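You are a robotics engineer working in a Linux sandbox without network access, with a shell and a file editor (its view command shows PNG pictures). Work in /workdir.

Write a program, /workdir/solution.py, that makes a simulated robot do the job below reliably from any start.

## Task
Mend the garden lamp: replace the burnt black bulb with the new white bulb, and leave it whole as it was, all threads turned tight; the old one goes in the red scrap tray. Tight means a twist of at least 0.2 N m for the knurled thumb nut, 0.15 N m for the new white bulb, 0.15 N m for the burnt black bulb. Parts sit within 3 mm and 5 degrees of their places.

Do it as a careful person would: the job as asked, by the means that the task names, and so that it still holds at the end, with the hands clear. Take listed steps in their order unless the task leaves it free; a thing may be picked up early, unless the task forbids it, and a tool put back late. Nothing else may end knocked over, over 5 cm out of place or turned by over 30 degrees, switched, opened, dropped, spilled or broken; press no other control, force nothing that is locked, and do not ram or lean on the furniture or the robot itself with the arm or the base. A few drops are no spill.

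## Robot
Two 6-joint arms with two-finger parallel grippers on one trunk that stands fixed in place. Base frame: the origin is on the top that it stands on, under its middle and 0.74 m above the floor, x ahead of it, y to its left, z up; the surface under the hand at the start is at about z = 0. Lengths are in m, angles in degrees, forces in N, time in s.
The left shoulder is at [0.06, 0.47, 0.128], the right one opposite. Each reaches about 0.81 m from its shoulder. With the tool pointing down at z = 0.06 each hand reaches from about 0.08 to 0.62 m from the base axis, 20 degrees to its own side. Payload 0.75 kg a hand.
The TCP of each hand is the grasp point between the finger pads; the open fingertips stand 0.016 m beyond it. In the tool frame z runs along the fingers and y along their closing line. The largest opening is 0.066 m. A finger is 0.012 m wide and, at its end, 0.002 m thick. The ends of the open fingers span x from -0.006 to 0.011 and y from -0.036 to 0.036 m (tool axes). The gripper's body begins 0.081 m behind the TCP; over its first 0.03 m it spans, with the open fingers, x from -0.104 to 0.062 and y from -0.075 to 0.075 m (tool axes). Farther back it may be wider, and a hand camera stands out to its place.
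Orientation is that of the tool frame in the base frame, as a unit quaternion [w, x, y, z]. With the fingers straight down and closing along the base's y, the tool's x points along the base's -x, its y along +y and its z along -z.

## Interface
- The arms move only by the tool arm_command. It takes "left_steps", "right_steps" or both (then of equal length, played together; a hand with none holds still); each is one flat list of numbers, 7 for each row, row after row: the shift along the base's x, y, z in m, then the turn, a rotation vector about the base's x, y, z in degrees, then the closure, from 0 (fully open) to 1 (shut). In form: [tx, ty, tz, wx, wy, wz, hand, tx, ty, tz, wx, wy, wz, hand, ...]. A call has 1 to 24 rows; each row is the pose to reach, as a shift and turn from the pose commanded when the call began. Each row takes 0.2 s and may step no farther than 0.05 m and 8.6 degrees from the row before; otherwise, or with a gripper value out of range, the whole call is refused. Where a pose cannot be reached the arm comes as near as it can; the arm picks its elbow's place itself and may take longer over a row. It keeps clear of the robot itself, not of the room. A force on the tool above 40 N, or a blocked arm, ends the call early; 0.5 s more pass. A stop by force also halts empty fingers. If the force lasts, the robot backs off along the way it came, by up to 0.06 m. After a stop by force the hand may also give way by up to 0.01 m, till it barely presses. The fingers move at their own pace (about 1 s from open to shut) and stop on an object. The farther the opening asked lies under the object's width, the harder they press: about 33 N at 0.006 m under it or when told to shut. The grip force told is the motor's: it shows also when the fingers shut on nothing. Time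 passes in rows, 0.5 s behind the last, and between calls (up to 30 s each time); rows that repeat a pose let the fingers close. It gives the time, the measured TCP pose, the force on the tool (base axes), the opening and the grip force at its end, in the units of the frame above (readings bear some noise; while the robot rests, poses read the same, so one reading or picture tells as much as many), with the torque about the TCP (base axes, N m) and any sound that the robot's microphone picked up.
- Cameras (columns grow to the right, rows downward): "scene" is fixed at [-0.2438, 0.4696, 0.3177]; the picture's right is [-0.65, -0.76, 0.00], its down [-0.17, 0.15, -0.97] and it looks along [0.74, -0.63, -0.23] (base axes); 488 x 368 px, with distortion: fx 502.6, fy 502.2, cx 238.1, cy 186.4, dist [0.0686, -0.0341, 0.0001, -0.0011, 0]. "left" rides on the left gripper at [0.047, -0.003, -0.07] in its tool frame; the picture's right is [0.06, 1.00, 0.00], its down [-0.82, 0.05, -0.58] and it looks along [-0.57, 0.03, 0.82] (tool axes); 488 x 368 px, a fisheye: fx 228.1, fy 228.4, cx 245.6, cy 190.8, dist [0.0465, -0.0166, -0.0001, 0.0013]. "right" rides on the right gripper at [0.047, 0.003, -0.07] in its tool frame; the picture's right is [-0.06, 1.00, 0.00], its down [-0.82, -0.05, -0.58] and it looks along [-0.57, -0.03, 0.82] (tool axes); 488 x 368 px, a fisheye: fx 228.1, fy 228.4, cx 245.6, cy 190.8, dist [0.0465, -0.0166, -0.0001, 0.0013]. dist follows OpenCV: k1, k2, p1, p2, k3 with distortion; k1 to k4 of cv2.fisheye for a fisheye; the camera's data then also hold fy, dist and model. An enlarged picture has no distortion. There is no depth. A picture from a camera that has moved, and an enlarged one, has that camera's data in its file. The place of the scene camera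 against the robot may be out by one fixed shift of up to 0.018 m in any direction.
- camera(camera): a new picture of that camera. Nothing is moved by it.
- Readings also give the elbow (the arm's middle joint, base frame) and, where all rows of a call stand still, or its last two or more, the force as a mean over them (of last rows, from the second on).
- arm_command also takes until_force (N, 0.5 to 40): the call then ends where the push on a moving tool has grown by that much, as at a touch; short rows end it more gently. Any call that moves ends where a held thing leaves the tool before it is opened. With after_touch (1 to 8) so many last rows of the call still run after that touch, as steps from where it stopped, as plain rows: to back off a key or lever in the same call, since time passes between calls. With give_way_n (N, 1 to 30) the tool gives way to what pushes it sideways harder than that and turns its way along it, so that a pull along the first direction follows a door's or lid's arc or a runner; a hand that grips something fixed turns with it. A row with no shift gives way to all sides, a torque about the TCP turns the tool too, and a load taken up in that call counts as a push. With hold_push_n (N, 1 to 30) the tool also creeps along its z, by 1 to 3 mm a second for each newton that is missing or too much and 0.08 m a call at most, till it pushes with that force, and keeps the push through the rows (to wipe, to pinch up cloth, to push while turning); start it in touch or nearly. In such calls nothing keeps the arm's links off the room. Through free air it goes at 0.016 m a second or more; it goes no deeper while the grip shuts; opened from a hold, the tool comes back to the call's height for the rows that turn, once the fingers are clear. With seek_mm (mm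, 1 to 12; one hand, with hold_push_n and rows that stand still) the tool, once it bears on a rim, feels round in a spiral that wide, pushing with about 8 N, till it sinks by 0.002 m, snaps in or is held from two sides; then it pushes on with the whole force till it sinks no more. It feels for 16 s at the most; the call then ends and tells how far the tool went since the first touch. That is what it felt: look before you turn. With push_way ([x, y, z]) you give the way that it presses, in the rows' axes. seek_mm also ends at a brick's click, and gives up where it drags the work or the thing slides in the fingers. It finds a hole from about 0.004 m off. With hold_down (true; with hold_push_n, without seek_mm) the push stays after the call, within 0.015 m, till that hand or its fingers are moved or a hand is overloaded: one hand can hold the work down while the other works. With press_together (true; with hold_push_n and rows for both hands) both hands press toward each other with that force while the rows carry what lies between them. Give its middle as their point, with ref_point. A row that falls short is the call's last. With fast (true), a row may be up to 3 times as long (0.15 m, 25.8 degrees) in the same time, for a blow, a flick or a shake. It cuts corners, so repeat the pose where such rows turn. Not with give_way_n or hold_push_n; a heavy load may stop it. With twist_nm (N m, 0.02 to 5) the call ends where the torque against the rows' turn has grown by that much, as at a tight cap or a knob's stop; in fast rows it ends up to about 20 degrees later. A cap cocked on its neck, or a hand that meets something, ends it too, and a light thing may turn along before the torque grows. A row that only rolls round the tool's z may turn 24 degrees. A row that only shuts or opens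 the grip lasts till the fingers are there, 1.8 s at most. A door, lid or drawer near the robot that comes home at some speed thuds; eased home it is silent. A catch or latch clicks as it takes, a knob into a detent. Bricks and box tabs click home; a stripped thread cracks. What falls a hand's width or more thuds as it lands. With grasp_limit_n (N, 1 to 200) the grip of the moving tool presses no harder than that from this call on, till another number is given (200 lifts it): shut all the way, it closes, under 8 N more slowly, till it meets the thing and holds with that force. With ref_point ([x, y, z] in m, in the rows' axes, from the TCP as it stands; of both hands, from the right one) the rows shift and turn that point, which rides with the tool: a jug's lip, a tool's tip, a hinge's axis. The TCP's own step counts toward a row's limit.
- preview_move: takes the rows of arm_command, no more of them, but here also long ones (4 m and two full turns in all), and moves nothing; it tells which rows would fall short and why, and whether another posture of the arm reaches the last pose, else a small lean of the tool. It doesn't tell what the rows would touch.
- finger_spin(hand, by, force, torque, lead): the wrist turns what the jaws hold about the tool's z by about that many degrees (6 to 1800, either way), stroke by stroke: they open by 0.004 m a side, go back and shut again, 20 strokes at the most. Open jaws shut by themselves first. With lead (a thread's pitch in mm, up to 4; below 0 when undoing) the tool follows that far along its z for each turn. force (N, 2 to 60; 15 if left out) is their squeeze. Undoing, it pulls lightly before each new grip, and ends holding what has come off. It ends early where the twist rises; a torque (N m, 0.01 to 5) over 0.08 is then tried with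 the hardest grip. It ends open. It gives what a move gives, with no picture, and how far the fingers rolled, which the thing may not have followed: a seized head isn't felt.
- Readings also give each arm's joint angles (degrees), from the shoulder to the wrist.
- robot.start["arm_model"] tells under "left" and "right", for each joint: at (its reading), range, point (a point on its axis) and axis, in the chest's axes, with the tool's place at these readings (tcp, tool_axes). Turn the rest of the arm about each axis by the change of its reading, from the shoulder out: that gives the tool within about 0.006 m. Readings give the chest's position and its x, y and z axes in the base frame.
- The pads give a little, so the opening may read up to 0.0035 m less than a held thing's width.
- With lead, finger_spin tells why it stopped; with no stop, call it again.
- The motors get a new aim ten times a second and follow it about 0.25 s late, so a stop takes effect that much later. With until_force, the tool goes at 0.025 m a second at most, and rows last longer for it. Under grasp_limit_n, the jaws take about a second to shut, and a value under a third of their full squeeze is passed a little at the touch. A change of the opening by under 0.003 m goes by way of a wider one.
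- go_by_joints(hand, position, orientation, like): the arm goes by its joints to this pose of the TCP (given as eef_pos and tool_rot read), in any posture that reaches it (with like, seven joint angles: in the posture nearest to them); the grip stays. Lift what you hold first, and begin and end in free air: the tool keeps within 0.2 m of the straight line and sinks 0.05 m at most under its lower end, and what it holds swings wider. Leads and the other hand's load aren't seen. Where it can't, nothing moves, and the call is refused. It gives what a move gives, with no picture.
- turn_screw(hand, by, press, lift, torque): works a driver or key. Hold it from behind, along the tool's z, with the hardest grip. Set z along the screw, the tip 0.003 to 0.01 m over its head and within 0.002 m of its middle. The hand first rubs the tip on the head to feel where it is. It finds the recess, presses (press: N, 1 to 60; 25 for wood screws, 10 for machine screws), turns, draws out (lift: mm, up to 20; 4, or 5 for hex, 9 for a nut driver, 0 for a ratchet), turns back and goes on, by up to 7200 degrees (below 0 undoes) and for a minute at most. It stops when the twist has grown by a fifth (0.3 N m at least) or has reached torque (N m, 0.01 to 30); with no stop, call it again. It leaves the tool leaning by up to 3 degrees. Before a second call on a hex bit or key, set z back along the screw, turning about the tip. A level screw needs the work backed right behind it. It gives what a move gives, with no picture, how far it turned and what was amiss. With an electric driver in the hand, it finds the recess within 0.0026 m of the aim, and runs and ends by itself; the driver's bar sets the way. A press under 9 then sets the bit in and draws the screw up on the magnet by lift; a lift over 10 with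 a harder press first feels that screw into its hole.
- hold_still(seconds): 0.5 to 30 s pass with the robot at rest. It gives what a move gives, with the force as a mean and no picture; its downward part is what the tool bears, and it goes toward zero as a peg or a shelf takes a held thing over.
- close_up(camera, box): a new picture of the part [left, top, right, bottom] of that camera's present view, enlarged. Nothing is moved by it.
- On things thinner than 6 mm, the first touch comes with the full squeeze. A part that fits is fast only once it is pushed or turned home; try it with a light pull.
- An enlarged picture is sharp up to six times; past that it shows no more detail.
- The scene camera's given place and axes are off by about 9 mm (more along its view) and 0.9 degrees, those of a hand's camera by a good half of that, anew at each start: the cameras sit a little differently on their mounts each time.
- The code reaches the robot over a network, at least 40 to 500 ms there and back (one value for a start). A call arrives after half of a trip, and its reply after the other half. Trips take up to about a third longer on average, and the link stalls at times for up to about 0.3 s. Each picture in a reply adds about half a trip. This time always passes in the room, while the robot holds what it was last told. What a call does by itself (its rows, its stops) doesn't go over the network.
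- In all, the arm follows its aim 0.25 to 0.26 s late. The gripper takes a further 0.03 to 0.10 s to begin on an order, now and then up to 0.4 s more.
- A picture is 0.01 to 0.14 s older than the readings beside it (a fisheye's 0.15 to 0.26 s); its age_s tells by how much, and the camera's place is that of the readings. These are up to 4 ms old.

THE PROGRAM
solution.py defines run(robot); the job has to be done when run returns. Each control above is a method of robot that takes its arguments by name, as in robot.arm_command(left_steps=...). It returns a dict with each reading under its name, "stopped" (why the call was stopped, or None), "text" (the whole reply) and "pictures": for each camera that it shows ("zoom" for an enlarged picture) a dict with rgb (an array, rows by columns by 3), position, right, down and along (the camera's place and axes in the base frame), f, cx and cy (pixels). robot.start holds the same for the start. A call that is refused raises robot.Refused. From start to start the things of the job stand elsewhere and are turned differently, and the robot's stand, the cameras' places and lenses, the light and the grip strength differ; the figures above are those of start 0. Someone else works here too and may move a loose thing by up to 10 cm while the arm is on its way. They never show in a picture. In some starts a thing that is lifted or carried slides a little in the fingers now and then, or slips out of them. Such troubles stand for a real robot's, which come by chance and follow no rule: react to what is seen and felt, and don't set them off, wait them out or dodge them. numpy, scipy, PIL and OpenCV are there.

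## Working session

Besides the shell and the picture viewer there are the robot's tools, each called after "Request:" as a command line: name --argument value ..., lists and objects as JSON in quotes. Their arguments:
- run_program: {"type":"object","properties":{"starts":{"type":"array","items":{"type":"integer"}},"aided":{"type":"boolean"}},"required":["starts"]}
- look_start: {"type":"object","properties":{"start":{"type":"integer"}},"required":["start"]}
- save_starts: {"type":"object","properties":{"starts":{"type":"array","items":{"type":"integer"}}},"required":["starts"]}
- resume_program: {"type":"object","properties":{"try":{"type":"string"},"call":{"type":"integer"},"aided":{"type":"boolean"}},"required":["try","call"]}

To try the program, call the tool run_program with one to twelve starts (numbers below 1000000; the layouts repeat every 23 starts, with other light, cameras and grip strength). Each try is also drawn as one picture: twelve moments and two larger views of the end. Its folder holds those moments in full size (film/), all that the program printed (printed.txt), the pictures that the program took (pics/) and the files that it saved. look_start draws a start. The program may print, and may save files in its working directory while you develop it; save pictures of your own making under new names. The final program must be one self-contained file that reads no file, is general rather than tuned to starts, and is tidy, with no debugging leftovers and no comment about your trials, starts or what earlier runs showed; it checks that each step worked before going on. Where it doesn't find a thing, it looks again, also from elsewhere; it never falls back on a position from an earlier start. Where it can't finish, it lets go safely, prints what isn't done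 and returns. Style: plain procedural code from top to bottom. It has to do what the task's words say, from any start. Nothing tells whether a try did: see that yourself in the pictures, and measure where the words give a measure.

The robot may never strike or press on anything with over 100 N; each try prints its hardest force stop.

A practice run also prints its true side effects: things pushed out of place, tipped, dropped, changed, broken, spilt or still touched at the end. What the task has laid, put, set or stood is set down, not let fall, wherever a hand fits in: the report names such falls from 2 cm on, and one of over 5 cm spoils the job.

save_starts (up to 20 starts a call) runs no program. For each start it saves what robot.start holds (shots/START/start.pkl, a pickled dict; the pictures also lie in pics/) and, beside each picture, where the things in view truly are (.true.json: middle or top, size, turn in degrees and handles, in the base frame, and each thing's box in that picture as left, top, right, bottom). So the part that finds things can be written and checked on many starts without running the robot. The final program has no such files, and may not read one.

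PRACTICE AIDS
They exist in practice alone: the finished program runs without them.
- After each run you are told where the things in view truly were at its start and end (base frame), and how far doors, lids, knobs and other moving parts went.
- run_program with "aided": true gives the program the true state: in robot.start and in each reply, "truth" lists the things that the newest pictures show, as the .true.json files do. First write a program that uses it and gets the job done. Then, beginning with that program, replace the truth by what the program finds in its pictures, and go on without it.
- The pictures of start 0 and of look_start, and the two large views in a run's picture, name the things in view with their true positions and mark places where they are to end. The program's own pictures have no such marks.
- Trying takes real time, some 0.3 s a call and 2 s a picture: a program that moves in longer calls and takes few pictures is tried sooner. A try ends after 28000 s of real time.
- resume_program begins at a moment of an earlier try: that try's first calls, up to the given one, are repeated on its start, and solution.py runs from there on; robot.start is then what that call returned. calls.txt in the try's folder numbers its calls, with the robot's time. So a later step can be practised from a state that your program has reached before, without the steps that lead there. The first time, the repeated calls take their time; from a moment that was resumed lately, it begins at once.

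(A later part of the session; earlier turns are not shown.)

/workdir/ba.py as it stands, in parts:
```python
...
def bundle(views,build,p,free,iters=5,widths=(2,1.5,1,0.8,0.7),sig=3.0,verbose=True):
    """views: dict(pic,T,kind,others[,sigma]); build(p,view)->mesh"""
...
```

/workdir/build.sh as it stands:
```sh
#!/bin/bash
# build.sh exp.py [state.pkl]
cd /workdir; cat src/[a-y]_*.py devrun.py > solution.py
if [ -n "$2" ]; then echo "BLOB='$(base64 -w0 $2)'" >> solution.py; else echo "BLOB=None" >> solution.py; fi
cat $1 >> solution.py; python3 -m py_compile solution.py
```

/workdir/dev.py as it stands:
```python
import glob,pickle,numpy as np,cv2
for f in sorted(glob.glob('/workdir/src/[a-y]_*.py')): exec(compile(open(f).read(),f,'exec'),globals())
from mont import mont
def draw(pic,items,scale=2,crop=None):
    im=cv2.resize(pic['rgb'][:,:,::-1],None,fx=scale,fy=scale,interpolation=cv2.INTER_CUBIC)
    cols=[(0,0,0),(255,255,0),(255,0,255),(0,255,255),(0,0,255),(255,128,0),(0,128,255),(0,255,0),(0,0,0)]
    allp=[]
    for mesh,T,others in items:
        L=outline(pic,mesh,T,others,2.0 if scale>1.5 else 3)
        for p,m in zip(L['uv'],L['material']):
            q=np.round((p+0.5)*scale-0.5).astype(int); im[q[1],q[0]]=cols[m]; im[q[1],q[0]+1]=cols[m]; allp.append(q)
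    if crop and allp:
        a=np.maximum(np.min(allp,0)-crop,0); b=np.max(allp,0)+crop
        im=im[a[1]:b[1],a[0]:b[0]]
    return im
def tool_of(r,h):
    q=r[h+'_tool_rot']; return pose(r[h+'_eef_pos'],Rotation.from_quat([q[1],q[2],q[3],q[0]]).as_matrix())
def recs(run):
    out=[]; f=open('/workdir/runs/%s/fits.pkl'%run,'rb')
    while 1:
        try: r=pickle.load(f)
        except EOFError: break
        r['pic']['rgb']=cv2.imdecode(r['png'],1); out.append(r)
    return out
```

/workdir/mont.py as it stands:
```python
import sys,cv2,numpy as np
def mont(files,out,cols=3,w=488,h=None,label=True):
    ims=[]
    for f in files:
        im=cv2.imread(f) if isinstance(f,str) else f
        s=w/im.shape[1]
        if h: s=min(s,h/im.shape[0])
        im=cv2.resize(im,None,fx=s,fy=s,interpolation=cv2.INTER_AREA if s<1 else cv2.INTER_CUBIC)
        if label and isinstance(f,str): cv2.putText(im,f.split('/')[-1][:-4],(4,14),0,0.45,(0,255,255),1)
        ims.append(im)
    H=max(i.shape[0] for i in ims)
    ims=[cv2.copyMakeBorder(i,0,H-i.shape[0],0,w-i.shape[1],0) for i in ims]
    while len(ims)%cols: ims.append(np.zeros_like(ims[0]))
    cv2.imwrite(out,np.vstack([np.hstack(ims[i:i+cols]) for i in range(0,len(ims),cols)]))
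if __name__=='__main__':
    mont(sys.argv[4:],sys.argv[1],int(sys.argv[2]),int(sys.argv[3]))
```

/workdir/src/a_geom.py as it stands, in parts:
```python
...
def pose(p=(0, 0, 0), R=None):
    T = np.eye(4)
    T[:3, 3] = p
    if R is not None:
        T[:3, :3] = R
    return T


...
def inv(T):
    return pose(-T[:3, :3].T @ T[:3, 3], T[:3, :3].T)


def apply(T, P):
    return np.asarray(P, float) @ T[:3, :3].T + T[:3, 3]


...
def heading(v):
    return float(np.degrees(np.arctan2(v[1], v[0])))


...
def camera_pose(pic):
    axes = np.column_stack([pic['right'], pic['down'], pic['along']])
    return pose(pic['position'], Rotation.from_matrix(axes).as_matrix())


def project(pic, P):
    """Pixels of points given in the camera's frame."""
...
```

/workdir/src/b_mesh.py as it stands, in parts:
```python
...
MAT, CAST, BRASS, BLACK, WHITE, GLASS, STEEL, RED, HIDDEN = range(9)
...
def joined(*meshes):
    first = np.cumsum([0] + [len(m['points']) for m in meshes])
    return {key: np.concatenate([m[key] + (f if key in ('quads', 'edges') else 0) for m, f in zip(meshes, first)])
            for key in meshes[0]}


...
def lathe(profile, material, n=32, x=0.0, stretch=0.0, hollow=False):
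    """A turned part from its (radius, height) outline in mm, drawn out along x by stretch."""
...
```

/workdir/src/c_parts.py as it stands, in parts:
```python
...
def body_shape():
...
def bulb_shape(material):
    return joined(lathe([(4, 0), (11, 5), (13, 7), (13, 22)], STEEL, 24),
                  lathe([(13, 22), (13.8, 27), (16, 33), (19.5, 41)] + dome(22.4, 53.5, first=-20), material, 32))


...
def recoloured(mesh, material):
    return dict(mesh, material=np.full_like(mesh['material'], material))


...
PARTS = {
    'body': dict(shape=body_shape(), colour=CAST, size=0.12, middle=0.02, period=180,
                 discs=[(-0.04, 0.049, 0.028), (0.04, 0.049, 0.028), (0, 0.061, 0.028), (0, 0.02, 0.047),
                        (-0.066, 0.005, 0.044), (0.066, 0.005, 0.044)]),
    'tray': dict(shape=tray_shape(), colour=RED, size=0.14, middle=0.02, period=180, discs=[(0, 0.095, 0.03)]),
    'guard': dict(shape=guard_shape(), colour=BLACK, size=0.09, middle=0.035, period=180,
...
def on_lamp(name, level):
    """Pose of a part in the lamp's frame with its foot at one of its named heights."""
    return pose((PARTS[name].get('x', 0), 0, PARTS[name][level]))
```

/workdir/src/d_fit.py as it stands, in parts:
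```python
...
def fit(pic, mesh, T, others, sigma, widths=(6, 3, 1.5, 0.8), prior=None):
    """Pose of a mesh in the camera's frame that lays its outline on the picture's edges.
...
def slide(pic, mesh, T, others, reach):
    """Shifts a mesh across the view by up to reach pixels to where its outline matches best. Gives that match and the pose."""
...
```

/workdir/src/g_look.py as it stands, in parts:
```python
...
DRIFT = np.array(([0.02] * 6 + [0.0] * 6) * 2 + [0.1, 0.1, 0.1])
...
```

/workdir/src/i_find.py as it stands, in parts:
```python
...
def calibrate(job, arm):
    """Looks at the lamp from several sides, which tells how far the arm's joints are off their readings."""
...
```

Request:
resume_program --try "022_start0" --call 362 --aided true

```text
start 0: the program crashed; ended at 781 s after 136 calls; force stops 0; side effects: none; picture: runs/023_start0/film.png
truly, at the start (base frame, m): cast lamp body middle [0.371, -0.11, 0.024], turned -123.0 degrees; lamp glass middle [0.365, -0.108, 0.064], turned -123.0 degrees; wire lamp guard middle [0.365, -0.108, 0.078], turned -123.0 degrees; new white bulb middle [0.157, 0.06, 0.038], turned -25.0 degrees; knurled thumb nut middle [0.401, -0.052, 0.04], turned -123.0 degrees; knurled thumb nut middle [0.329, -0.163, 0.04], turned -123.0 degrees; burnt black bulb middle [0.365, -0.108, 0.059], turned -123.0 degrees; red scrap tray top [0.32, -0.32, 0.004], turned -90.0 degrees; bulb block middle [0.33, 0.195, 0.014], turned -90.0 degrees; leaflet middle [0.583, 0.012, 0.133], turned -92.0 degrees; red scrap tray middle [0.32, -0.32, 0.015], turned -90.0 degrees; blue cartridge fuse middle [0.38, 0.372, 0.03], turned -90.0 degrees
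truly, at the end (base frame, m): cast lamp body middle [0.37, -0.11, 0.024], turned -122.0 degrees; lamp glass middle [0.148, -0.108, 0.043], turned -125.0 degrees; wire lamp guard middle [0.521, -0.401, 0.049], turned -112.0 degrees; new white bulb middle [0.157, 0.06, 0.038], turned -25.0 degrees; knurled thumb nut middle [0.251, -0.055, 0.008], turned 83.0 degrees; knurled thumb nut middle [0.237, -0.174, 0.008], turned 122.0 degrees; burnt black bulb middle [0.364, -0.107, 0.068], turned 6.0 degrees; porcelain screw cap middle [0.293, 0.443, 0.019], turned -90.0 degrees; porcelain screw cap middle [0.225, 0.477, 0.019], turned -90.0 degrees; porcelain screw cap middle [0.293, 0.511, 0.019], turned -90.0 degrees; grey cartridge fuse middle [0.38, 0.454, 0.03], turned -90.0 degrees; green cartridge fuse middle [0.38, 0.413, 0.03], turned -90.0 degrees; yellow cartridge fuse middle [0.38, 0.495, 0.03], turned -90.0 degrees; red scrap tray middle [0.32, -0.32, 0.015], turned -90.0 degrees; porcelain screw cap middle [0.225, 0.545, 0.019], turned -90.0 degrees; blue cartridge fuse middle [0.38, 0.372, 0.03], turned -90.0 degrees
9.9, 0.3, 0.0, 0.4]
      lower [-0.5, -0.3, -4.9, 0.0, 0.2, 0.1]
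      lower [0.3, -0.7, -1.8, 0.1, 0.1, 0.0]
      lower [0.8, -0.0, 1.0, 0.1, 0.1, -0.2]
    fit #464 lamp 0.99 182
    fit #464 old bulb 0.77 162
      lower [1.4, 0.6, -7.9, 0.5, -0.2, -0.4]
      lower [0.2, -0.8, -4.3, 0.2, 0.0, -0.5]
      lower [-0.2, 0.8, 0.6, 0.2, 0.0, 0.2]
    fit #469 lamp 0.99 185
    fit #469 old bulb 0.80 161
      lower [-0.8, 1.2, -8.7, 0.4, -0.1, 0.3]
      lower [-0.5, -0.1, -5.4, -0.1, 0.2, 0.1]
      lower [0.5, -1.1, -0.3, -0.1, 0.3, 0.1]
      lower [1.3, 0.3, 2.2, 0.6, -0.1, 0.1]
    fit #474 lamp 0.99 185
    fit #474 old bulb 0.75 162
      lower [1.6, 0.0, -8.8, 0.7, -0.2, -0.0]
      lower [0.0, -1.6, -5.7, 0.2, 0.1, 0.1]
      lower [1.2, -0.7, -0.7, 0.3, 0.0, 0.0]
      lower [-0.6, 0.8, 0.5, 0.3, 0.1, 0.2]
    fit #479 lamp 1.00 188
    fit #479 old bulb 0.78 157
      lower [-1.4, 2.0, -10.0, 0.4, 0.1, 0.5]
      lower [-0.8, 0.0, -4.7, 0.2, 0.1, 0.1]
      lower [-0.2, -0.8, -1.2, 0.2, 0.2, 0.2]
      lower [0.1, -0.3, 1.3, 0.2, 0.1, 0.2]
    fit #485 lamp 0.99 181
    fit #485 old bulb 0.70 165
      lower [1.3, 0.5, -8.3, 0.2, -0.1, 0.0]
      lower [1.0, 0.0, -3.5, -0.1, 0.2, 0.1]
      lower [0.6, -0.3, -0.3, 0.1, -0.0, 0.2]
    fit #489 lamp 0.98 187
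    fit #489 old bulb 0.73 160
      lower [0.2, -0.2, -8.5, 0.4, -0.2, 0.2]
      lower [-0.5, -1.3, -5.6, 0.0, 0.2, 0.2]
      lower [0.0, -0.2, -1.2, 0.1, 0.1, 0.1]
      lower [0.5, 0.4, 0.9, 0.1, 0.1, 0.2]
    fit #494 lamp 0.98 187
    fit #494 old bulb 0.77 164
      lower [-0.7, 1.2, -9.0, 0.5, -0.2, 0.3]
      lower [0.3, -0.7, -4.8, 0.1, 0.1, 0.1]
      lower [0.0, -1.5, -0.4, 0.1, 0.1, 0.1]
      lower [1.0, -0.2, 2.3, 0.3, 0.0, 0.2]
Traceback (most recent call last):
  File "solution.py", line 1533, in run
    arm=pick(job,n,tray_poses); print(belief(job,n),tr(job,'old','body'))
  File "solution.py", line 1268, in pick
    arm, part = reach_for(job, name, lambda: carrying_grip(job, name, goals)), PARTS[name]
                ~~~~~~~~~^^^^^^^^^^^^^^^^^^^^^^^^^^^^^^^^^^^^^^^^^^^^^^^^^^^^
  File "solution.py", line 1242, in reach_for
    raise Trouble('the hand could not be brought round the %s' % name)
<run_path>.Trouble: the hand could not be brought round the old bulb
```

```bash
cd /workdir; cat runs/023_start0/printed.txt | grep -v "lower" | cut -c1-250
```

```text
0.0409 11.5
39 -0.222 0.0409 11.6
25 -0.081 0.0409 11.7
12 -0.043 0.0409 11.3
-2 -0.071 0.0409 11.3
-15 -0.023 0.0409 11.8
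-28 -0.121 0.0409 11.2
-42 -0.051 0.0409 11.0
    fit #372 lamp 0.99 168
    fit #372 old bulb 0.82 119
old bulb:lamp[365.3,-102.9,22.4] y56 old[364,-107,60] y-28 t0 body[370,-110,24] y-122 t0 [-0.6  0.  -5.5]
    fit #376 lamp 0.96 175
    fit #376 old bulb 0.82 109
old bulb:lamp[364.3,-103.9,25.2] y59 old[364,-107,62] y154 t0 body[370,-110,24] y-122 t0 [ 0.7 -0.7 -8.6]
    fit #380 lamp 0.96 172
    fit #380 old bulb 0.86 115
old bulb:lamp[361.0,-107.3,26.6] y59 old[364,-107,63] y-58 t0 body[370,-110,24] y-122 t0 [ -0.1  -0.1 -10.3]
    fit #384 lamp 1.00 151
    fit #384 old bulb 0.79 116
old bulb:lamp[360.7,-108.0,28.8] y59 old[364,-107,65] y93 t0 body[370,-110,24] y-122 t0 [  0.6   0.4 -12.8]
    fit #388 lamp 1.00 150
    fit #388 old bulb 0.73 135
old bulb:lamp[360.5,-108.1,30.1] y59 old[364,-107,66] y-136 t0 body[370,-110,24] y-122 t0 [  1.   -0.4 -15.1]
    fit #392 lamp 1.00 149
    fit #392 old bulb 0.72 134
old bulb:lamp[360.1,-108.5,30.8] y59 old[364,-107,67] y-78 t0 body[370,-110,24] y-122 t0 [  0.5   0.1 -15.4]
    fit #396 lamp 1.00 147
    fit #396 old bulb 0.72 132
old bulb:lamp[359.7,-108.8,31.3] y59 old[364,-107,67] y-34 t0 body[370,-110,24] y-122 t0 [  1.3  -0.  -15.5]
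    fit #400 lamp 1.00 150
    fit #400 old bulb 0.76 145
old bulb:lamp[358.0,-109.7,31.3] y59 old[364,-107,68] y6 t0 body[370,-110,24] y-122 t0
== saved bulb loose call 400 t 683.4 real 95
solution.py:1109: RuntimeWarning: invalid value encountered in arccos
  T = pose(foot, spin(out[:, 1], -max(0, 40 - np.degrees(np.arccos(-T[2, 2]))))) @ pose(-foot) @ T
    fit #404 lamp 1.00 205
    fit #404 old bulb 0.87 68
    fit #408 lamp 0.99 234
    fit #408 old bulb 0.90 88
    fit #415 lamp 0.99 172
    fit #415 old bulb 0.75 163
    fit #419 lamp 0.99 178
    fit #419 old bulb 0.78 153
    fit #426 lamp 1.00 177
    fit #426 old bulb 0.73 165
    fit #431 lamp 0.98 174
    fit #431 old bulb 0.78 159
    fit #436 lamp 0.99 183
    fit #436 old bulb 0.79 156
    fit #441 lamp 0.99 174
    fit #441 old bulb 0.78 162
    fit #445 lamp 0.99 180
    fit #445 old bulb 0.80 161
    fit #449 lamp 0.99 178
    fit #449 old bulb 0.76 160
    fit #455 lamp 1.00 189
    fit #455 old bulb 0.71 163
    fit #459 lamp 0.97 182
    fit #459 old bulb 0.75 163
    fit #464 lamp 0.99 182
    fit #464 old bulb 0.77 162
    fit #469 lamp 0.99 185
    fit #469 old bulb 0.80 161
    fit #474 lamp 0.99 185
    fit #474 old bulb 0.75 162
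    fit #479 lamp 1.00 188
    fit #479 old bulb 0.78 157
    fit #485 lamp 0.99 181
    fit #485 old bulb 0.70 165
    fit #489 lamp 0.98 187
    fit #489 old bulb 0.73 160
    fit #494 lamp 0.98 187
    fit #494 old bulb 0.77 164
Traceback (most recent call last):
  File "solution.py", line 1533, in run
    arm=pick(job,n,tray_poses); print(belief(job,n),tr(job,'old','body'))
  File "solution.py", line 1268, in pick
    arm, part = reach_for(job, name, lambda: carrying_grip(job, name, goals)), PARTS[name]
                ~~~~~~~~~^^^^^^^^^^^^^^^^^^^^^^^^^^^^^^^^^^^^^^^^^^^^^^^^^^^^
  File "solution.py", line 1242, in reach_for
    raise Trouble('the hand could not be brought round the %s' % name)
<run_path>.Trouble: the hand could not be brought round the old bulb
```

```bash
cd /workdir
cat > t14.py <<'E'
import sys
from dev import *
np.set_printoptions(suppress=True,precision=1,linewidth=200)
for r in recs(sys.argv[1]):
    if r['tag']==sys.argv[2]:
        p=PARTS[r['tag']]; H=r['mount']@r['T']; W=r['eye']@r['T']; L=inv(r['lamp'])@W
        print(r['n'],'%.2f'%r['share'],'off',1000*(apply(H,(0,0,p['grip']))-p['pad']),'axis in tool',np.degrees(H[:2,2]),'on lamp',1000*L[:3,3],np.degrees(L[:2,2]),'gap',r['gap'],'q',r['q'])
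E
python3 t14.py 023_start0 'old bulb'; R=runs/023_start0; python3 mont.py v/m.png 2 800 $R/o0400_oldbulb.jpg $R/o0400_lamp.jpg $R/o0408_oldbulb.jpg $R/o0474_oldbulb.jpg
```

```text
372 0.82 off [-0.6  0.  -5.5] axis in tool [ 0.6 -0.2] on lamp [-0.6 -0.1 22.4] [ 0.1 -0. ] gap 0.0499 q [52.8 28.  80.1 -6.5 72.1  5.3]
376 0.82 off [ 0.7 -0.7 -8.6] axis in tool [ 0.7 -0.1] on lamp [-1.  -0.1 25.2] [ 0.1 -0. ] gap 0.0488 q [52.9 28.1 80.1 -6.5 72.2  5.7]
380 0.86 off [ -0.1  -0.1 -10.3] axis in tool [-4.7 -0.3] on lamp [-5.5  0.9 26.6] [ 5.5 -1.1] gap 0.0486 q [52.8 28.2 80.1 -6.5 72.2  5.6]
384 0.79 off [  0.6   0.4 -12.8] axis in tool [-4.8 -0.4] on lamp [-6.9  1.  28.5] [ 5.6 -1.2] gap 0.0481 q [52.7 28.1 80.2 -6.5 72.1  5.6]
388 0.73 off [  1.   -0.4 -15.1] axis in tool [-5.  -0.5] on lamp [-7.6  1.2 30. ] [ 5.7 -1.3] gap 0.049 q [52.8 28.2 80.3 -6.5 71.8  5.5]
392 0.72 off [  0.5   0.1 -15.4] axis in tool [-4.8 -0.5] on lamp [-7.8  1.2 30.7] [ 5.8 -1.3] gap 0.049 q [52.8 28.2 80.3 -6.5 72.2  5.4]
396 0.72 off [  1.3  -0.  -15.5] axis in tool [-5.  -0.5] on lamp [-8.   1.4 31.3] [ 5.9 -1.4] gap 0.0481 q [52.8 28.2 80.2 -6.5 72.2  5.5]
400 0.76 off [ -0.9  -0.9 -16.7] axis in tool [-8.9 -1.3] on lamp [-9.9  2.4 31.4] [ 9.6 -2.8] gap 0.0481 q [52.9 28.2 80.4 -6.5 71.9  5.6]
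404 0.87 off [-9.3 -1.9 78.7] axis in tool [-10.1  -1.4] on lamp [-8.2  2.2 27.4] [ 9.6 -2.8] gap 0.058 q [52.9 22.  72.5 -6.3 84.7  5.3]
408 0.90 off [-9.3 -1.6 45.4] axis in tool [-9.8 -1.4] on lamp [-8.   2.3 28.3] [ 9.6 -2.8] gap 0.058 q [52.9 23.3 76.7 -6.3 79.5  5.1]
415 0.75 off [-8.4 -1.2 -4.1] axis in tool [-10.1  -1.5] on lamp [-9.2  2.6 30.5] [ 9.8 -2.9] gap 0.058 q [52.8 25.5 82.6 -6.3 71.3  4.9]
419 0.78 off [-9.4 -0.5  0.7] axis in tool [-10.5  -1.5] on lamp [-9.4  2.6 30.5] [10.1 -3. ] gap 0.058 q [52.8 25.  82.6 -6.3 71.8  4.9]
426 0.73 off [-10.1  -1.9  -2.5] axis in tool [-10.6  -1.6] on lamp [-9.8  2.7 30.6] [10.3 -3. ] gap 0.058 q [53.  25.1 82.9 -6.3 71.5  5.2]
431 0.78 off [-9.3 -1.2 -0.1] axis in tool [-11.1  -1.6] on lamp [-9.8  2.6 30.5] [10.5 -3.1] gap 0.058 q [52.9 25.  82.7 -6.4 71.6  5.4]
436 0.79 off [-10.1  -0.6   0.9] axis in tool [-10.6  -1.6] on lamp [-9.7  2.7 30.4] [10.6 -3.1] gap 0.058 q [52.8 25.2 82.1 -6.4 72.5  5.4]
441 0.78 off [-9.6 -2.2 -0.5] axis in tool [-11.1  -1.7] on lamp [-9.8  2.7 30.4] [10.7 -3.2] gap 0.058 q [53.  25.1 82.5 -6.5 71.8  5.4]
445 0.80 off [-10.4  -2.    0.8] axis in tool [-11.1  -1.8] on lamp [-9.9  2.8 30.3] [10.9 -3.2] gap 0.058 q [53.  25.  82.5 -6.5 72.1  5.4]
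449 0.76 off [-10.2  -1.7   0.1] axis in tool [-11.   -1.8] on lamp [-9.9  2.9 30.3] [11.  -3.3] gap 0.058 q [53.  25.2 82.4 -6.5 72.2  5.5]
455 0.71 off [-12.2  -1.2  -1.7] axis in tool [-10.9  -1.8] on lamp [-10.3   2.9  30.5] [11.2 -3.3] gap 0.058 q [52.9 25.1 82.7 -6.5 72.3  5.5]
459 0.75 off [-10.8  -0.9   0.1] axis in tool [-11.6  -1.9] on lamp [-10.3   3.   30.5] [11.3 -3.3] gap 0.058 q [52.9 24.9 82.8 -6.6 71.8  5.3]
464 0.77 off [-11.5  -2.2   0.2] axis in tool [-11.9  -2. ] on lamp [-10.3   2.8  30.6] [11.5 -3.4] gap 0.058 q [53.1 24.8 83.  -6.6 71.7  5.3]
469 0.80 off [-11.2  -0.6   0.4] axis in tool [-11.8  -1.9] on lamp [-10.4   3.   30.6] [11.6 -3.4] gap 0.058 q [52.9 24.9 82.7 -6.6 72.   5.4]
474 0.75 off [-12.1  -2.5  -1. ] axis in tool [-11.7  -2. ] on lamp [-10.7   2.9  30.6] [11.7 -3.4] gap 0.058 q [53.1 25.  82.8 -6.6 72.1  5.5]
479 0.78 off [-11.3  -0.2   1. ] axis in tool [-12.1  -1.9] on lamp [-10.7   2.9  30.6] [11.8 -3.4] gap 0.058 q [52.9 24.8 82.8 -6.7 72.   5.5]
485 0.70 off [-11.5  -1.5  -0.9] axis in tool [-12.2  -1.9] on lamp [-10.9   2.9  30.6] [11.9 -3.4] gap 0.058 q [53.  24.9 83.1 -6.7 71.6  5.6]
489 0.73 off [-12.1  -1.8   1.8] axis in tool [-12.3  -1.8] on lamp [-10.8   2.9  30.4] [12.1 -3.4] gap 0.058 q [53.  24.7 82.9 -6.5 72.   5.4]
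494 0.77 off [-12.   -1.2   0.5] axis in tool [-12.6  -1.8] on lamp [-10.9   2.9  30.5] [12.2 -3.4] gap 0.058 q [53.  24.6 83.2 -6.6 71.5  5.6]
```

View /workdir/v/m.png

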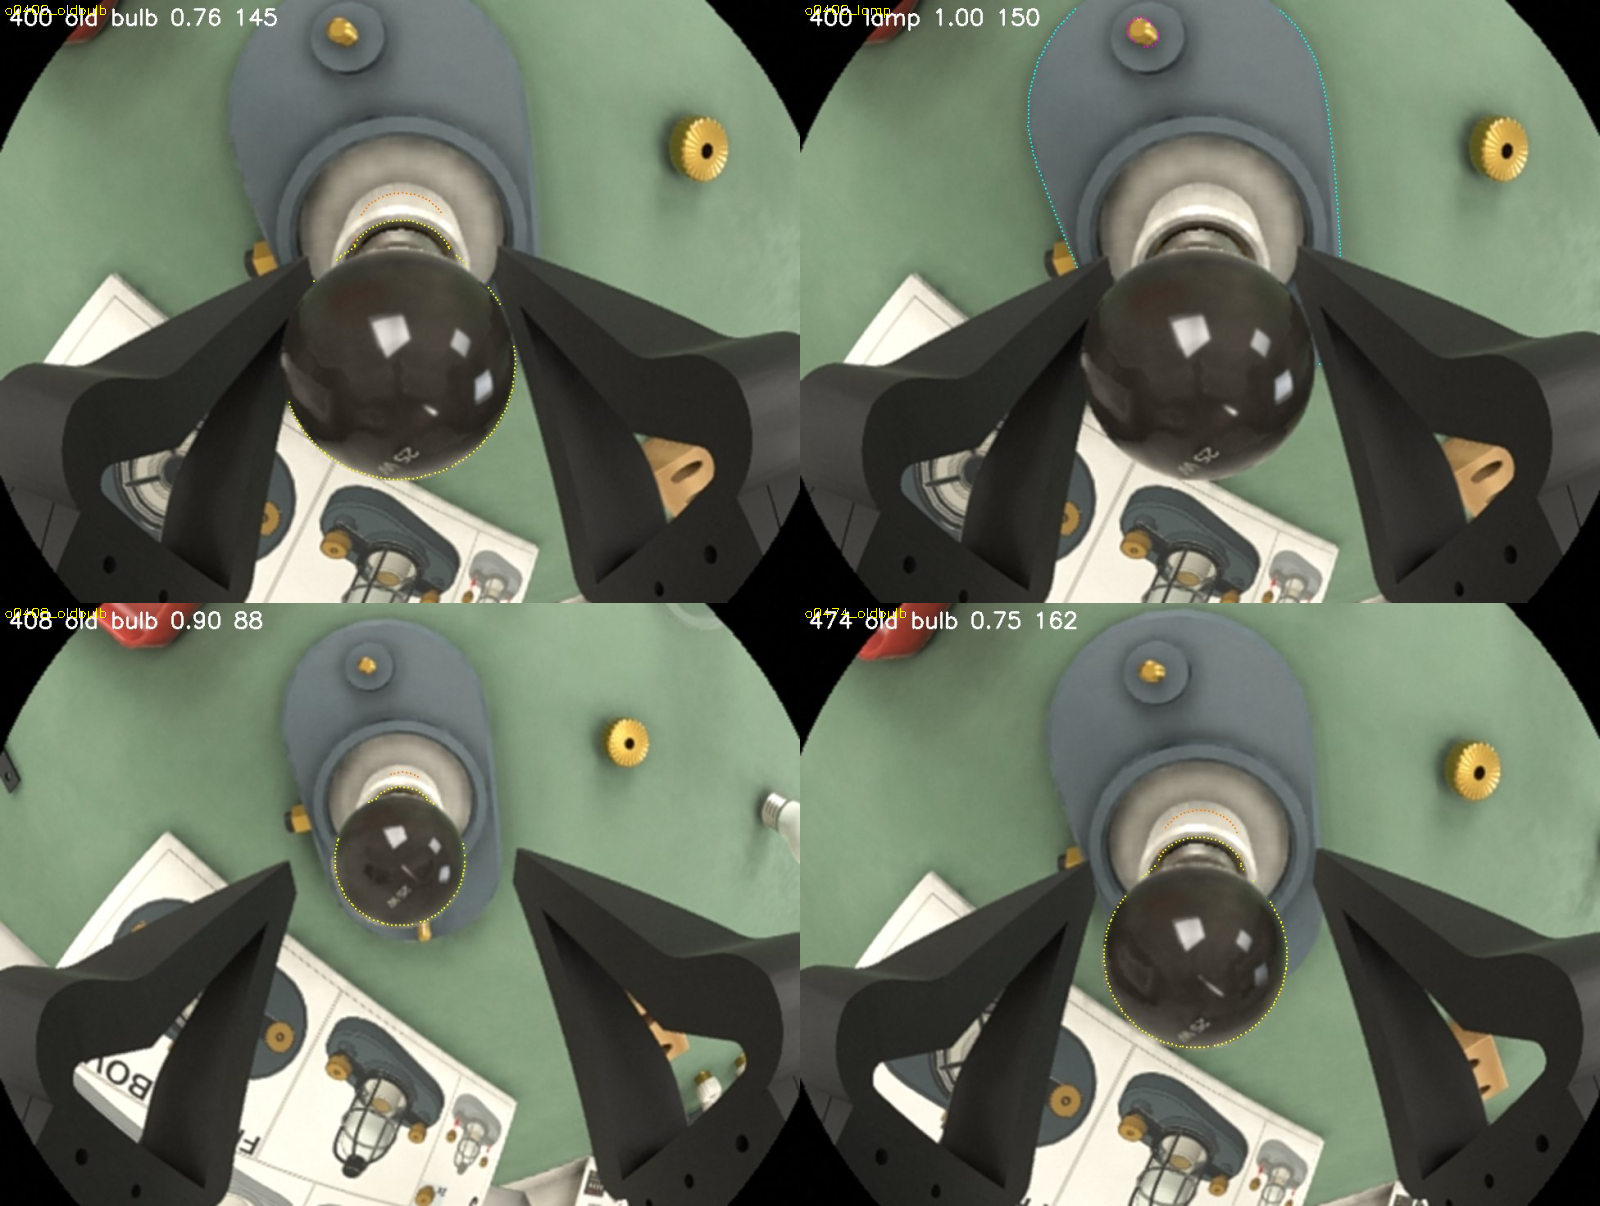

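```bash
cd /workdir
python3 - <<'E'
from dev import *
np.set_printoptions(suppress=True,precision=1,linewidth=200)
for run in ('020_start0','022_start0','023_start0'):
  for r in recs(run)[::5]:
    print(r['n'],r['tag'],1000*r['lamp'][:3,3],round(heading(r['lamp'][:3,0]),1),end=' | ')
  print()
E
cat > exp2.py <<'E'
def run(robot):
    pic=dict(robot.start['pictures']['scene'])
    t=[t for t in robot.start['truth'] if t['name']=='new white bulb'][0]
    c=project(pic,apply(inv(camera_pose(pic)),t['centre']))
    z=dict(robot.close_up(camera='scene',box=[int(c[0]-50),int(c[1]-50),int(c[0]+50),int(c[1]+50)])['pictures']['zoom'])
    pickle.dump((z,t),open('z.pkl','wb')); cv2.imwrite('z.png',z['rgb'][:,:,::-1])
E
./build.sh exp2.py
```

```text
120 lamp [ 364.8 -104.3   -0.5] 58.7 | 133 lamp [ 364.5 -104.3    0.4] 58.7 | 146 nut a [ 364.6 -104.5    0.8] 58.8 | 161 nut a [ 364.2 -104.2   -0.3] 58.8 | 189 lamp [ 364.9 -103.5   -0.5] 58.7 | 203 nut b [ 364.9 -103.1    0.4] 59.0 | 223 lamp [ 365.  -103.2    0.4] 58.8 | 244 nut b [ 365.2 -103.4    0.3] 58.8 | 262 guard [ 365.3 -102.9    0.1] 58.7 | 284 lamp [ 364.2 -102.6    1.9] 58.5 | 
289 lamp [ 365.  -102.8   -1.1] 58.5 | 316 glass [ 365.4 -102.7    0.2] 58.3 | 351 old bulb [ 365.5 -102.6    0.3] 58.2 | 
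372 lamp [ 364.9 -102.4    0.2] 58.2 | 380 old bulb [ 364.6 -103.     0. ] 59.6 | 392 lamp [ 365.4 -102.1    0. ] 59.4 | 400 old bulb [ 365.1 -102.4   -0. ] 59.5 | 415 lamp [ 365. -103.   -0.] 58.1 | 426 old bulb [ 365.2 -102.7    0. ] 58.2 | 441 lamp [ 365.2 -102.9    0.1] 58.2 | 449 old bulb [ 365.  -103.3   -0.3] 58.2 | 464 lamp [ 365.1 -103.    -0.2] 58.2 | 474 old bulb [ 365.4 -103.     0.2] 58.2 | 489 lamp [ 365.1 -102.9   -0.1] 58.2 | 
```

Request:
run_program --starts '[0]' --aided true

```text
start 0: the program ran to its end; ended at 0 s after 1 calls; force stops 0; side effects: none; picture: runs/024_start0/film.png
truly, at the start (base frame, m): cast lamp body middle [0.371, -0.11, 0.024], turned -123.0 degrees; lamp glass middle [0.365, -0.108, 0.064], turned -123.0 degrees; wire lamp guard middle [0.365, -0.108, 0.078], turned -123.0 degrees; new white bulb middle [0.157, 0.06, 0.038], turned -25.0 degrees; knurled thumb nut middle [0.401, -0.052, 0.04], turned -123.0 degrees; knurled thumb nut middle [0.329, -0.163, 0.04], turned -123.0 degrees; burnt black bulb middle [0.365, -0.108, 0.059], turned -123.0 degrees; red scrap tray top [0.32, -0.32, 0.004], turned -90.0 degrees; bulb block middle [0.33, 0.195, 0.014], turned -90.0 degrees; leaflet middle [0.583, 0.012, 0.133], turned -92.0 degrees; red scrap tray middle [0.32, -0.32, 0.015], turned -90.0 degrees; blue cartridge fuse middle [0.38, 0.372, 0.03], turned -90.0 degrees
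truly, at the end (base frame, m): cast lamp body middle [0.371, -0.11, 0.024], turned -123.0 degrees; lamp glass middle [0.365, -0.108, 0.064], turned -123.0 degrees; wire lamp guard middle [0.365, -0.108, 0.078], turned -123.0 degrees; new white bulb middle [0.157, 0.06, 0.038], turned -25.0 degrees; knurled thumb nut middle [0.401, -0.052, 0.04], turned -123.0 degrees; knurled thumb nut middle [0.329, -0.163, 0.04], turned -123.0 degrees; burnt black bulb middle [0.365, -0.108, 0.059], turned -123.0 degrees; red scrap tray top [0.32, -0.32, 0.004], turned -90.0 degrees; bulb block middle [0.33, 0.195, 0.014], turned -90.0 degrees; leaflet middle [0.583, 0.012, 0.133], turned -92.0 degrees; red scrap tray middle [0.32, -0.32, 0.015], turned -90.0 degrees; blue cartridge fuse middle [0.38, 0.372, 0.03], turned -90.0 degrees
```

```bash
cd /workdir && cat > t15.py <<'E'
from ba import *
z,t=pickle.load(open('runs/024_start0/z.pkl','rb')); print(t)
T=inv(camera_pose(z))@pose(np.array(t['centre'])*(1,1,0))
m=bulb_shape(WHITE)
T=slide(z,m,T,[],120)[1]
f=fit(z,m,T,[],[0.5,0.5,0.01,10,10,10],(12,6,3,2)); print(f['share'])
cv2.imwrite('v/a.png',draw(z,[(m,f['T'],[])],2))
zs=[];fl=open('runs/022_start0/zooms.pkl','rb')
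while 1:
    try: zs.append(pickle.load(fl))
    except EOFError: break
r=[r for r in zs if r['tag']=='bulb0'][0]
T=inv(r['eye'])@r['lamp']
cv2.imwrite('v/b.png',draw(r['pic'],[(recoloured(lathe([(15, 21), (19, 21), (19, 47), (15, 47)], WHITE, hollow=True),BLACK),T,[]),(body_shape(),T,[]),(bulb_shape(BLACK),T@on_lamp('old bulb','seat'),[])],2))
E
python3 t15.py; python3 mont.py v/m.png 2 976 v/a.png v/b.png
```

```text
{'name': 'new white bulb', 'centre': [0.157, 0.06, 0.038], 'size': [0.044, 0.045, 0.076], 'yaw': -25.0, 'tilt': 0, 'foot_top_z': [0.0, 0.076]}
0.5274725274725275
```

View /workdir/v/m.png

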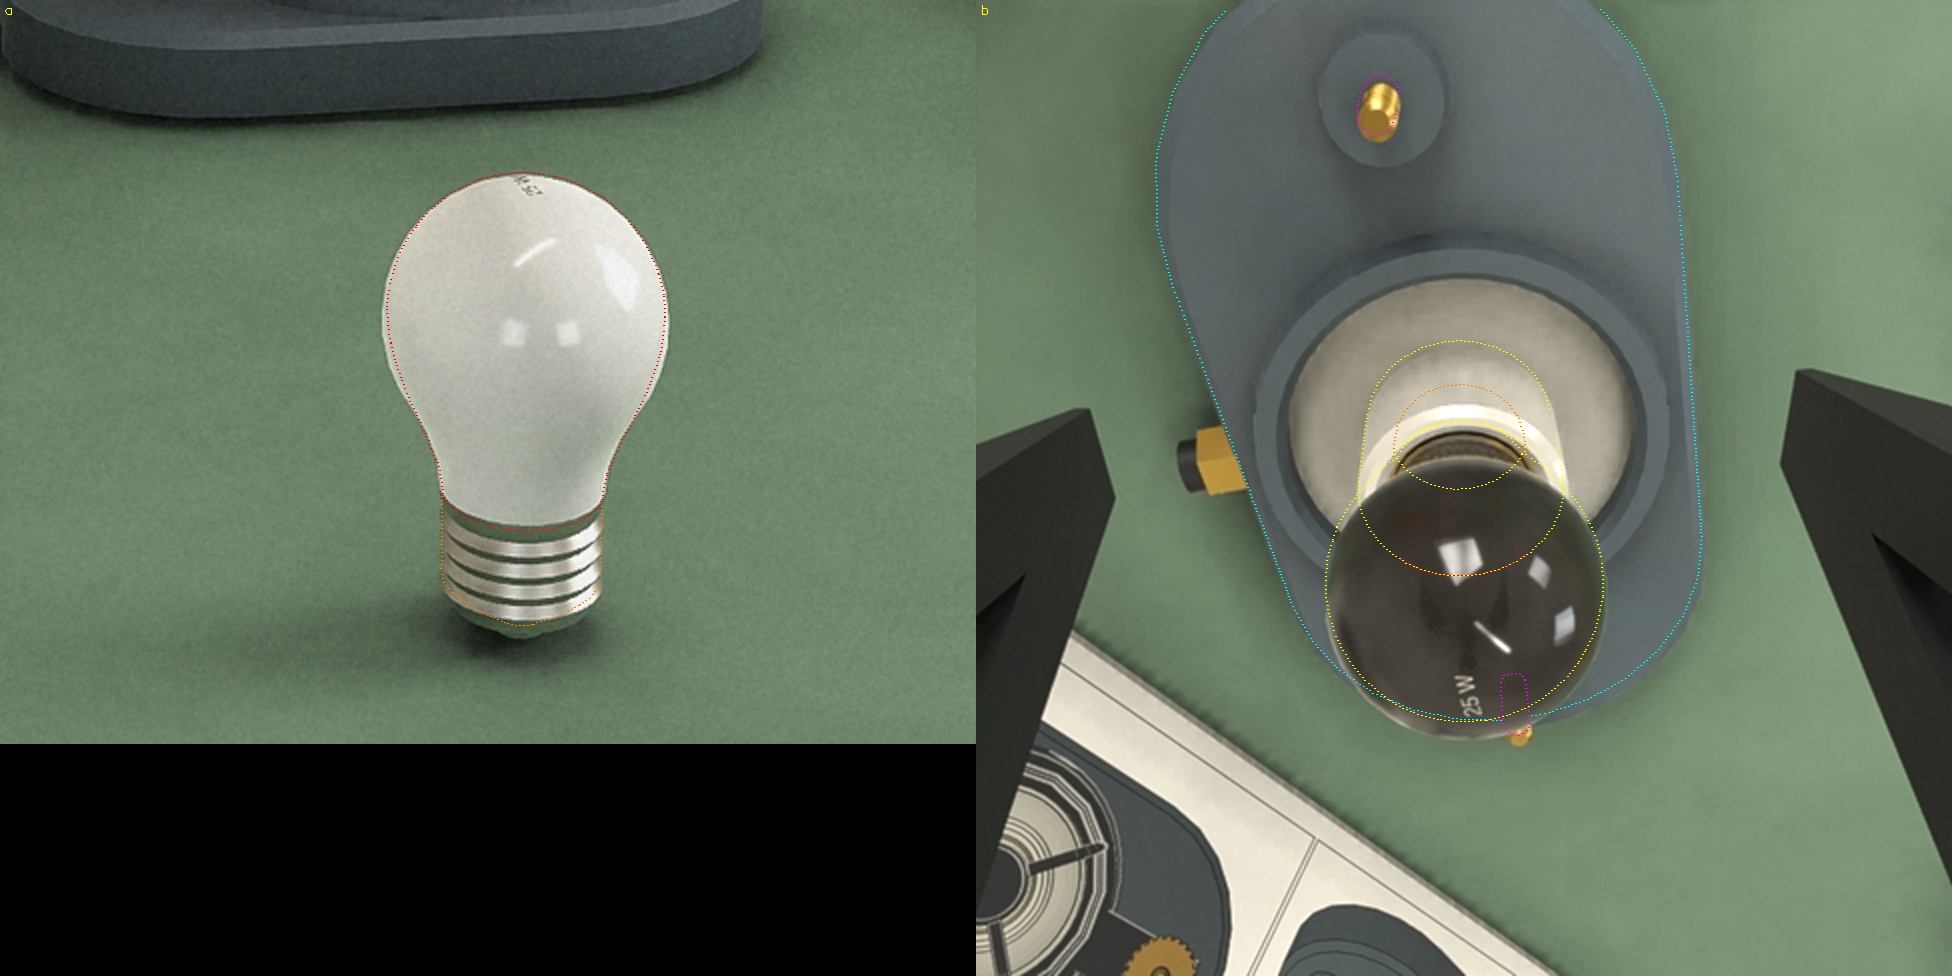

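```bash
cd /workdir && cat > t16.py <<'E'
from ba import *
z,t=pickle.load(open('runs/024_start0/z.pkl','rb'))
T=inv(camera_pose(z))@pose(np.array(t['centre'])*(1,1,0))
def b(p,v=None):
    a=np.radians(np.arange(0,81,10))
    return joined(lathe([(4,p['z0']),(12,p['z1']),(p['rb'],p['z1']+1.5),(p['rb'],p['z2'])],STEEL,24),
      lathe([(p['rb'],p['z2']),(p['r27'],27),(p['r33'],33),(p['r39'],39),(p['r45'],45)]+[(p['R']*np.cos(t),p['zc']+(76-p['zc'])*np.sin(t)) for t in a],WHITE,32))
p=dict(z0=0,z1=5,rb=13,z2=22,r27=13.8,r33=16,r39=19,r45=21.5,R=22.4,zc=53)
T=slide(z,b(p),T,[],120)[1]
v=dict(pic=z,T=T,prior=T,kind=0,sigma=[0.3,0.3,0.01,10,10,10])
v.update(fit(z,b(p),T,[],v['sigma'],(12,6,3)))
p=bundle([v],b,p,['rb','z2','r27','r33','r39','r45','zc','z1'],iters=6,widths=(4,3,2,1.5,1,1),sig=2)
cv2.imwrite('v/a.png',draw(z,[(b(p),v['T'],[])],3,60))
E
python3 t16.py
```

```text
0 rms 1.462 share 0.56 step 0.87
1 rms 1.101 share 0.716 step 0.41
2 rms 1.043 share 0.729 step 0.37
3 rms 0.961 share 0.759 step 0.68
4 rms 0.82 share 0.753 step 0.16
5 rms 0.8 share 0.744 step 0.15
rb=12.92(0.18) z2=23.25(0.39) r27=13.85(0.36) r33=15.43(0.37) r39=18.57(0.41) r45=22.13(0.29) zc=54.49(0.93) z1=5.77(0.60)
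```

View /workdir/v/a.png

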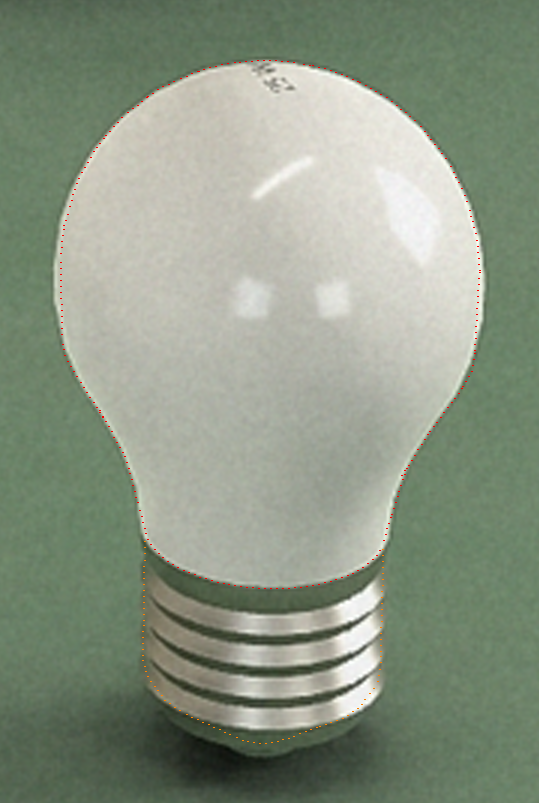

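```bash
cd /workdir && sed -i 's/sigma=\[0.3,0.3,0.01,10,10,10\])/sigma=[0.3,0.3,0.01,60,60,60])/; s/R=22.4,zc=53)/R=22.5,zc=53)/; s/^T=slide.*/T=slide(z,b(p),T,[],120)[1]; c=apply(T,(0,0,0.045)); T=pose(-0.028*c)@T/; s/(12,6,3)))/(3,2)))/; s/widths=(4,3,2,1.5,1,1)/widths=(2,2,1.5,1.5,1,1)/' t16.py && python3 t16.py
```

```text
0 rms 1.309 share 0.533 step 0.83
1 rms 0.991 share 0.75 step 0.33
2 rms 0.943 share 0.771 step 0.3
3 rms 0.939 share 0.762 step 0.3
4 rms 0.803 share 0.785 step 1.09
5 rms 0.751 share 0.774 step 0.13
rb=12.90(0.18) z2=23.38(0.41) r27=13.81(0.36) r33=15.33(0.39) r39=18.47(0.42) r45=22.04(0.30) zc=54.05(0.91) z1=5.92(0.66)
```

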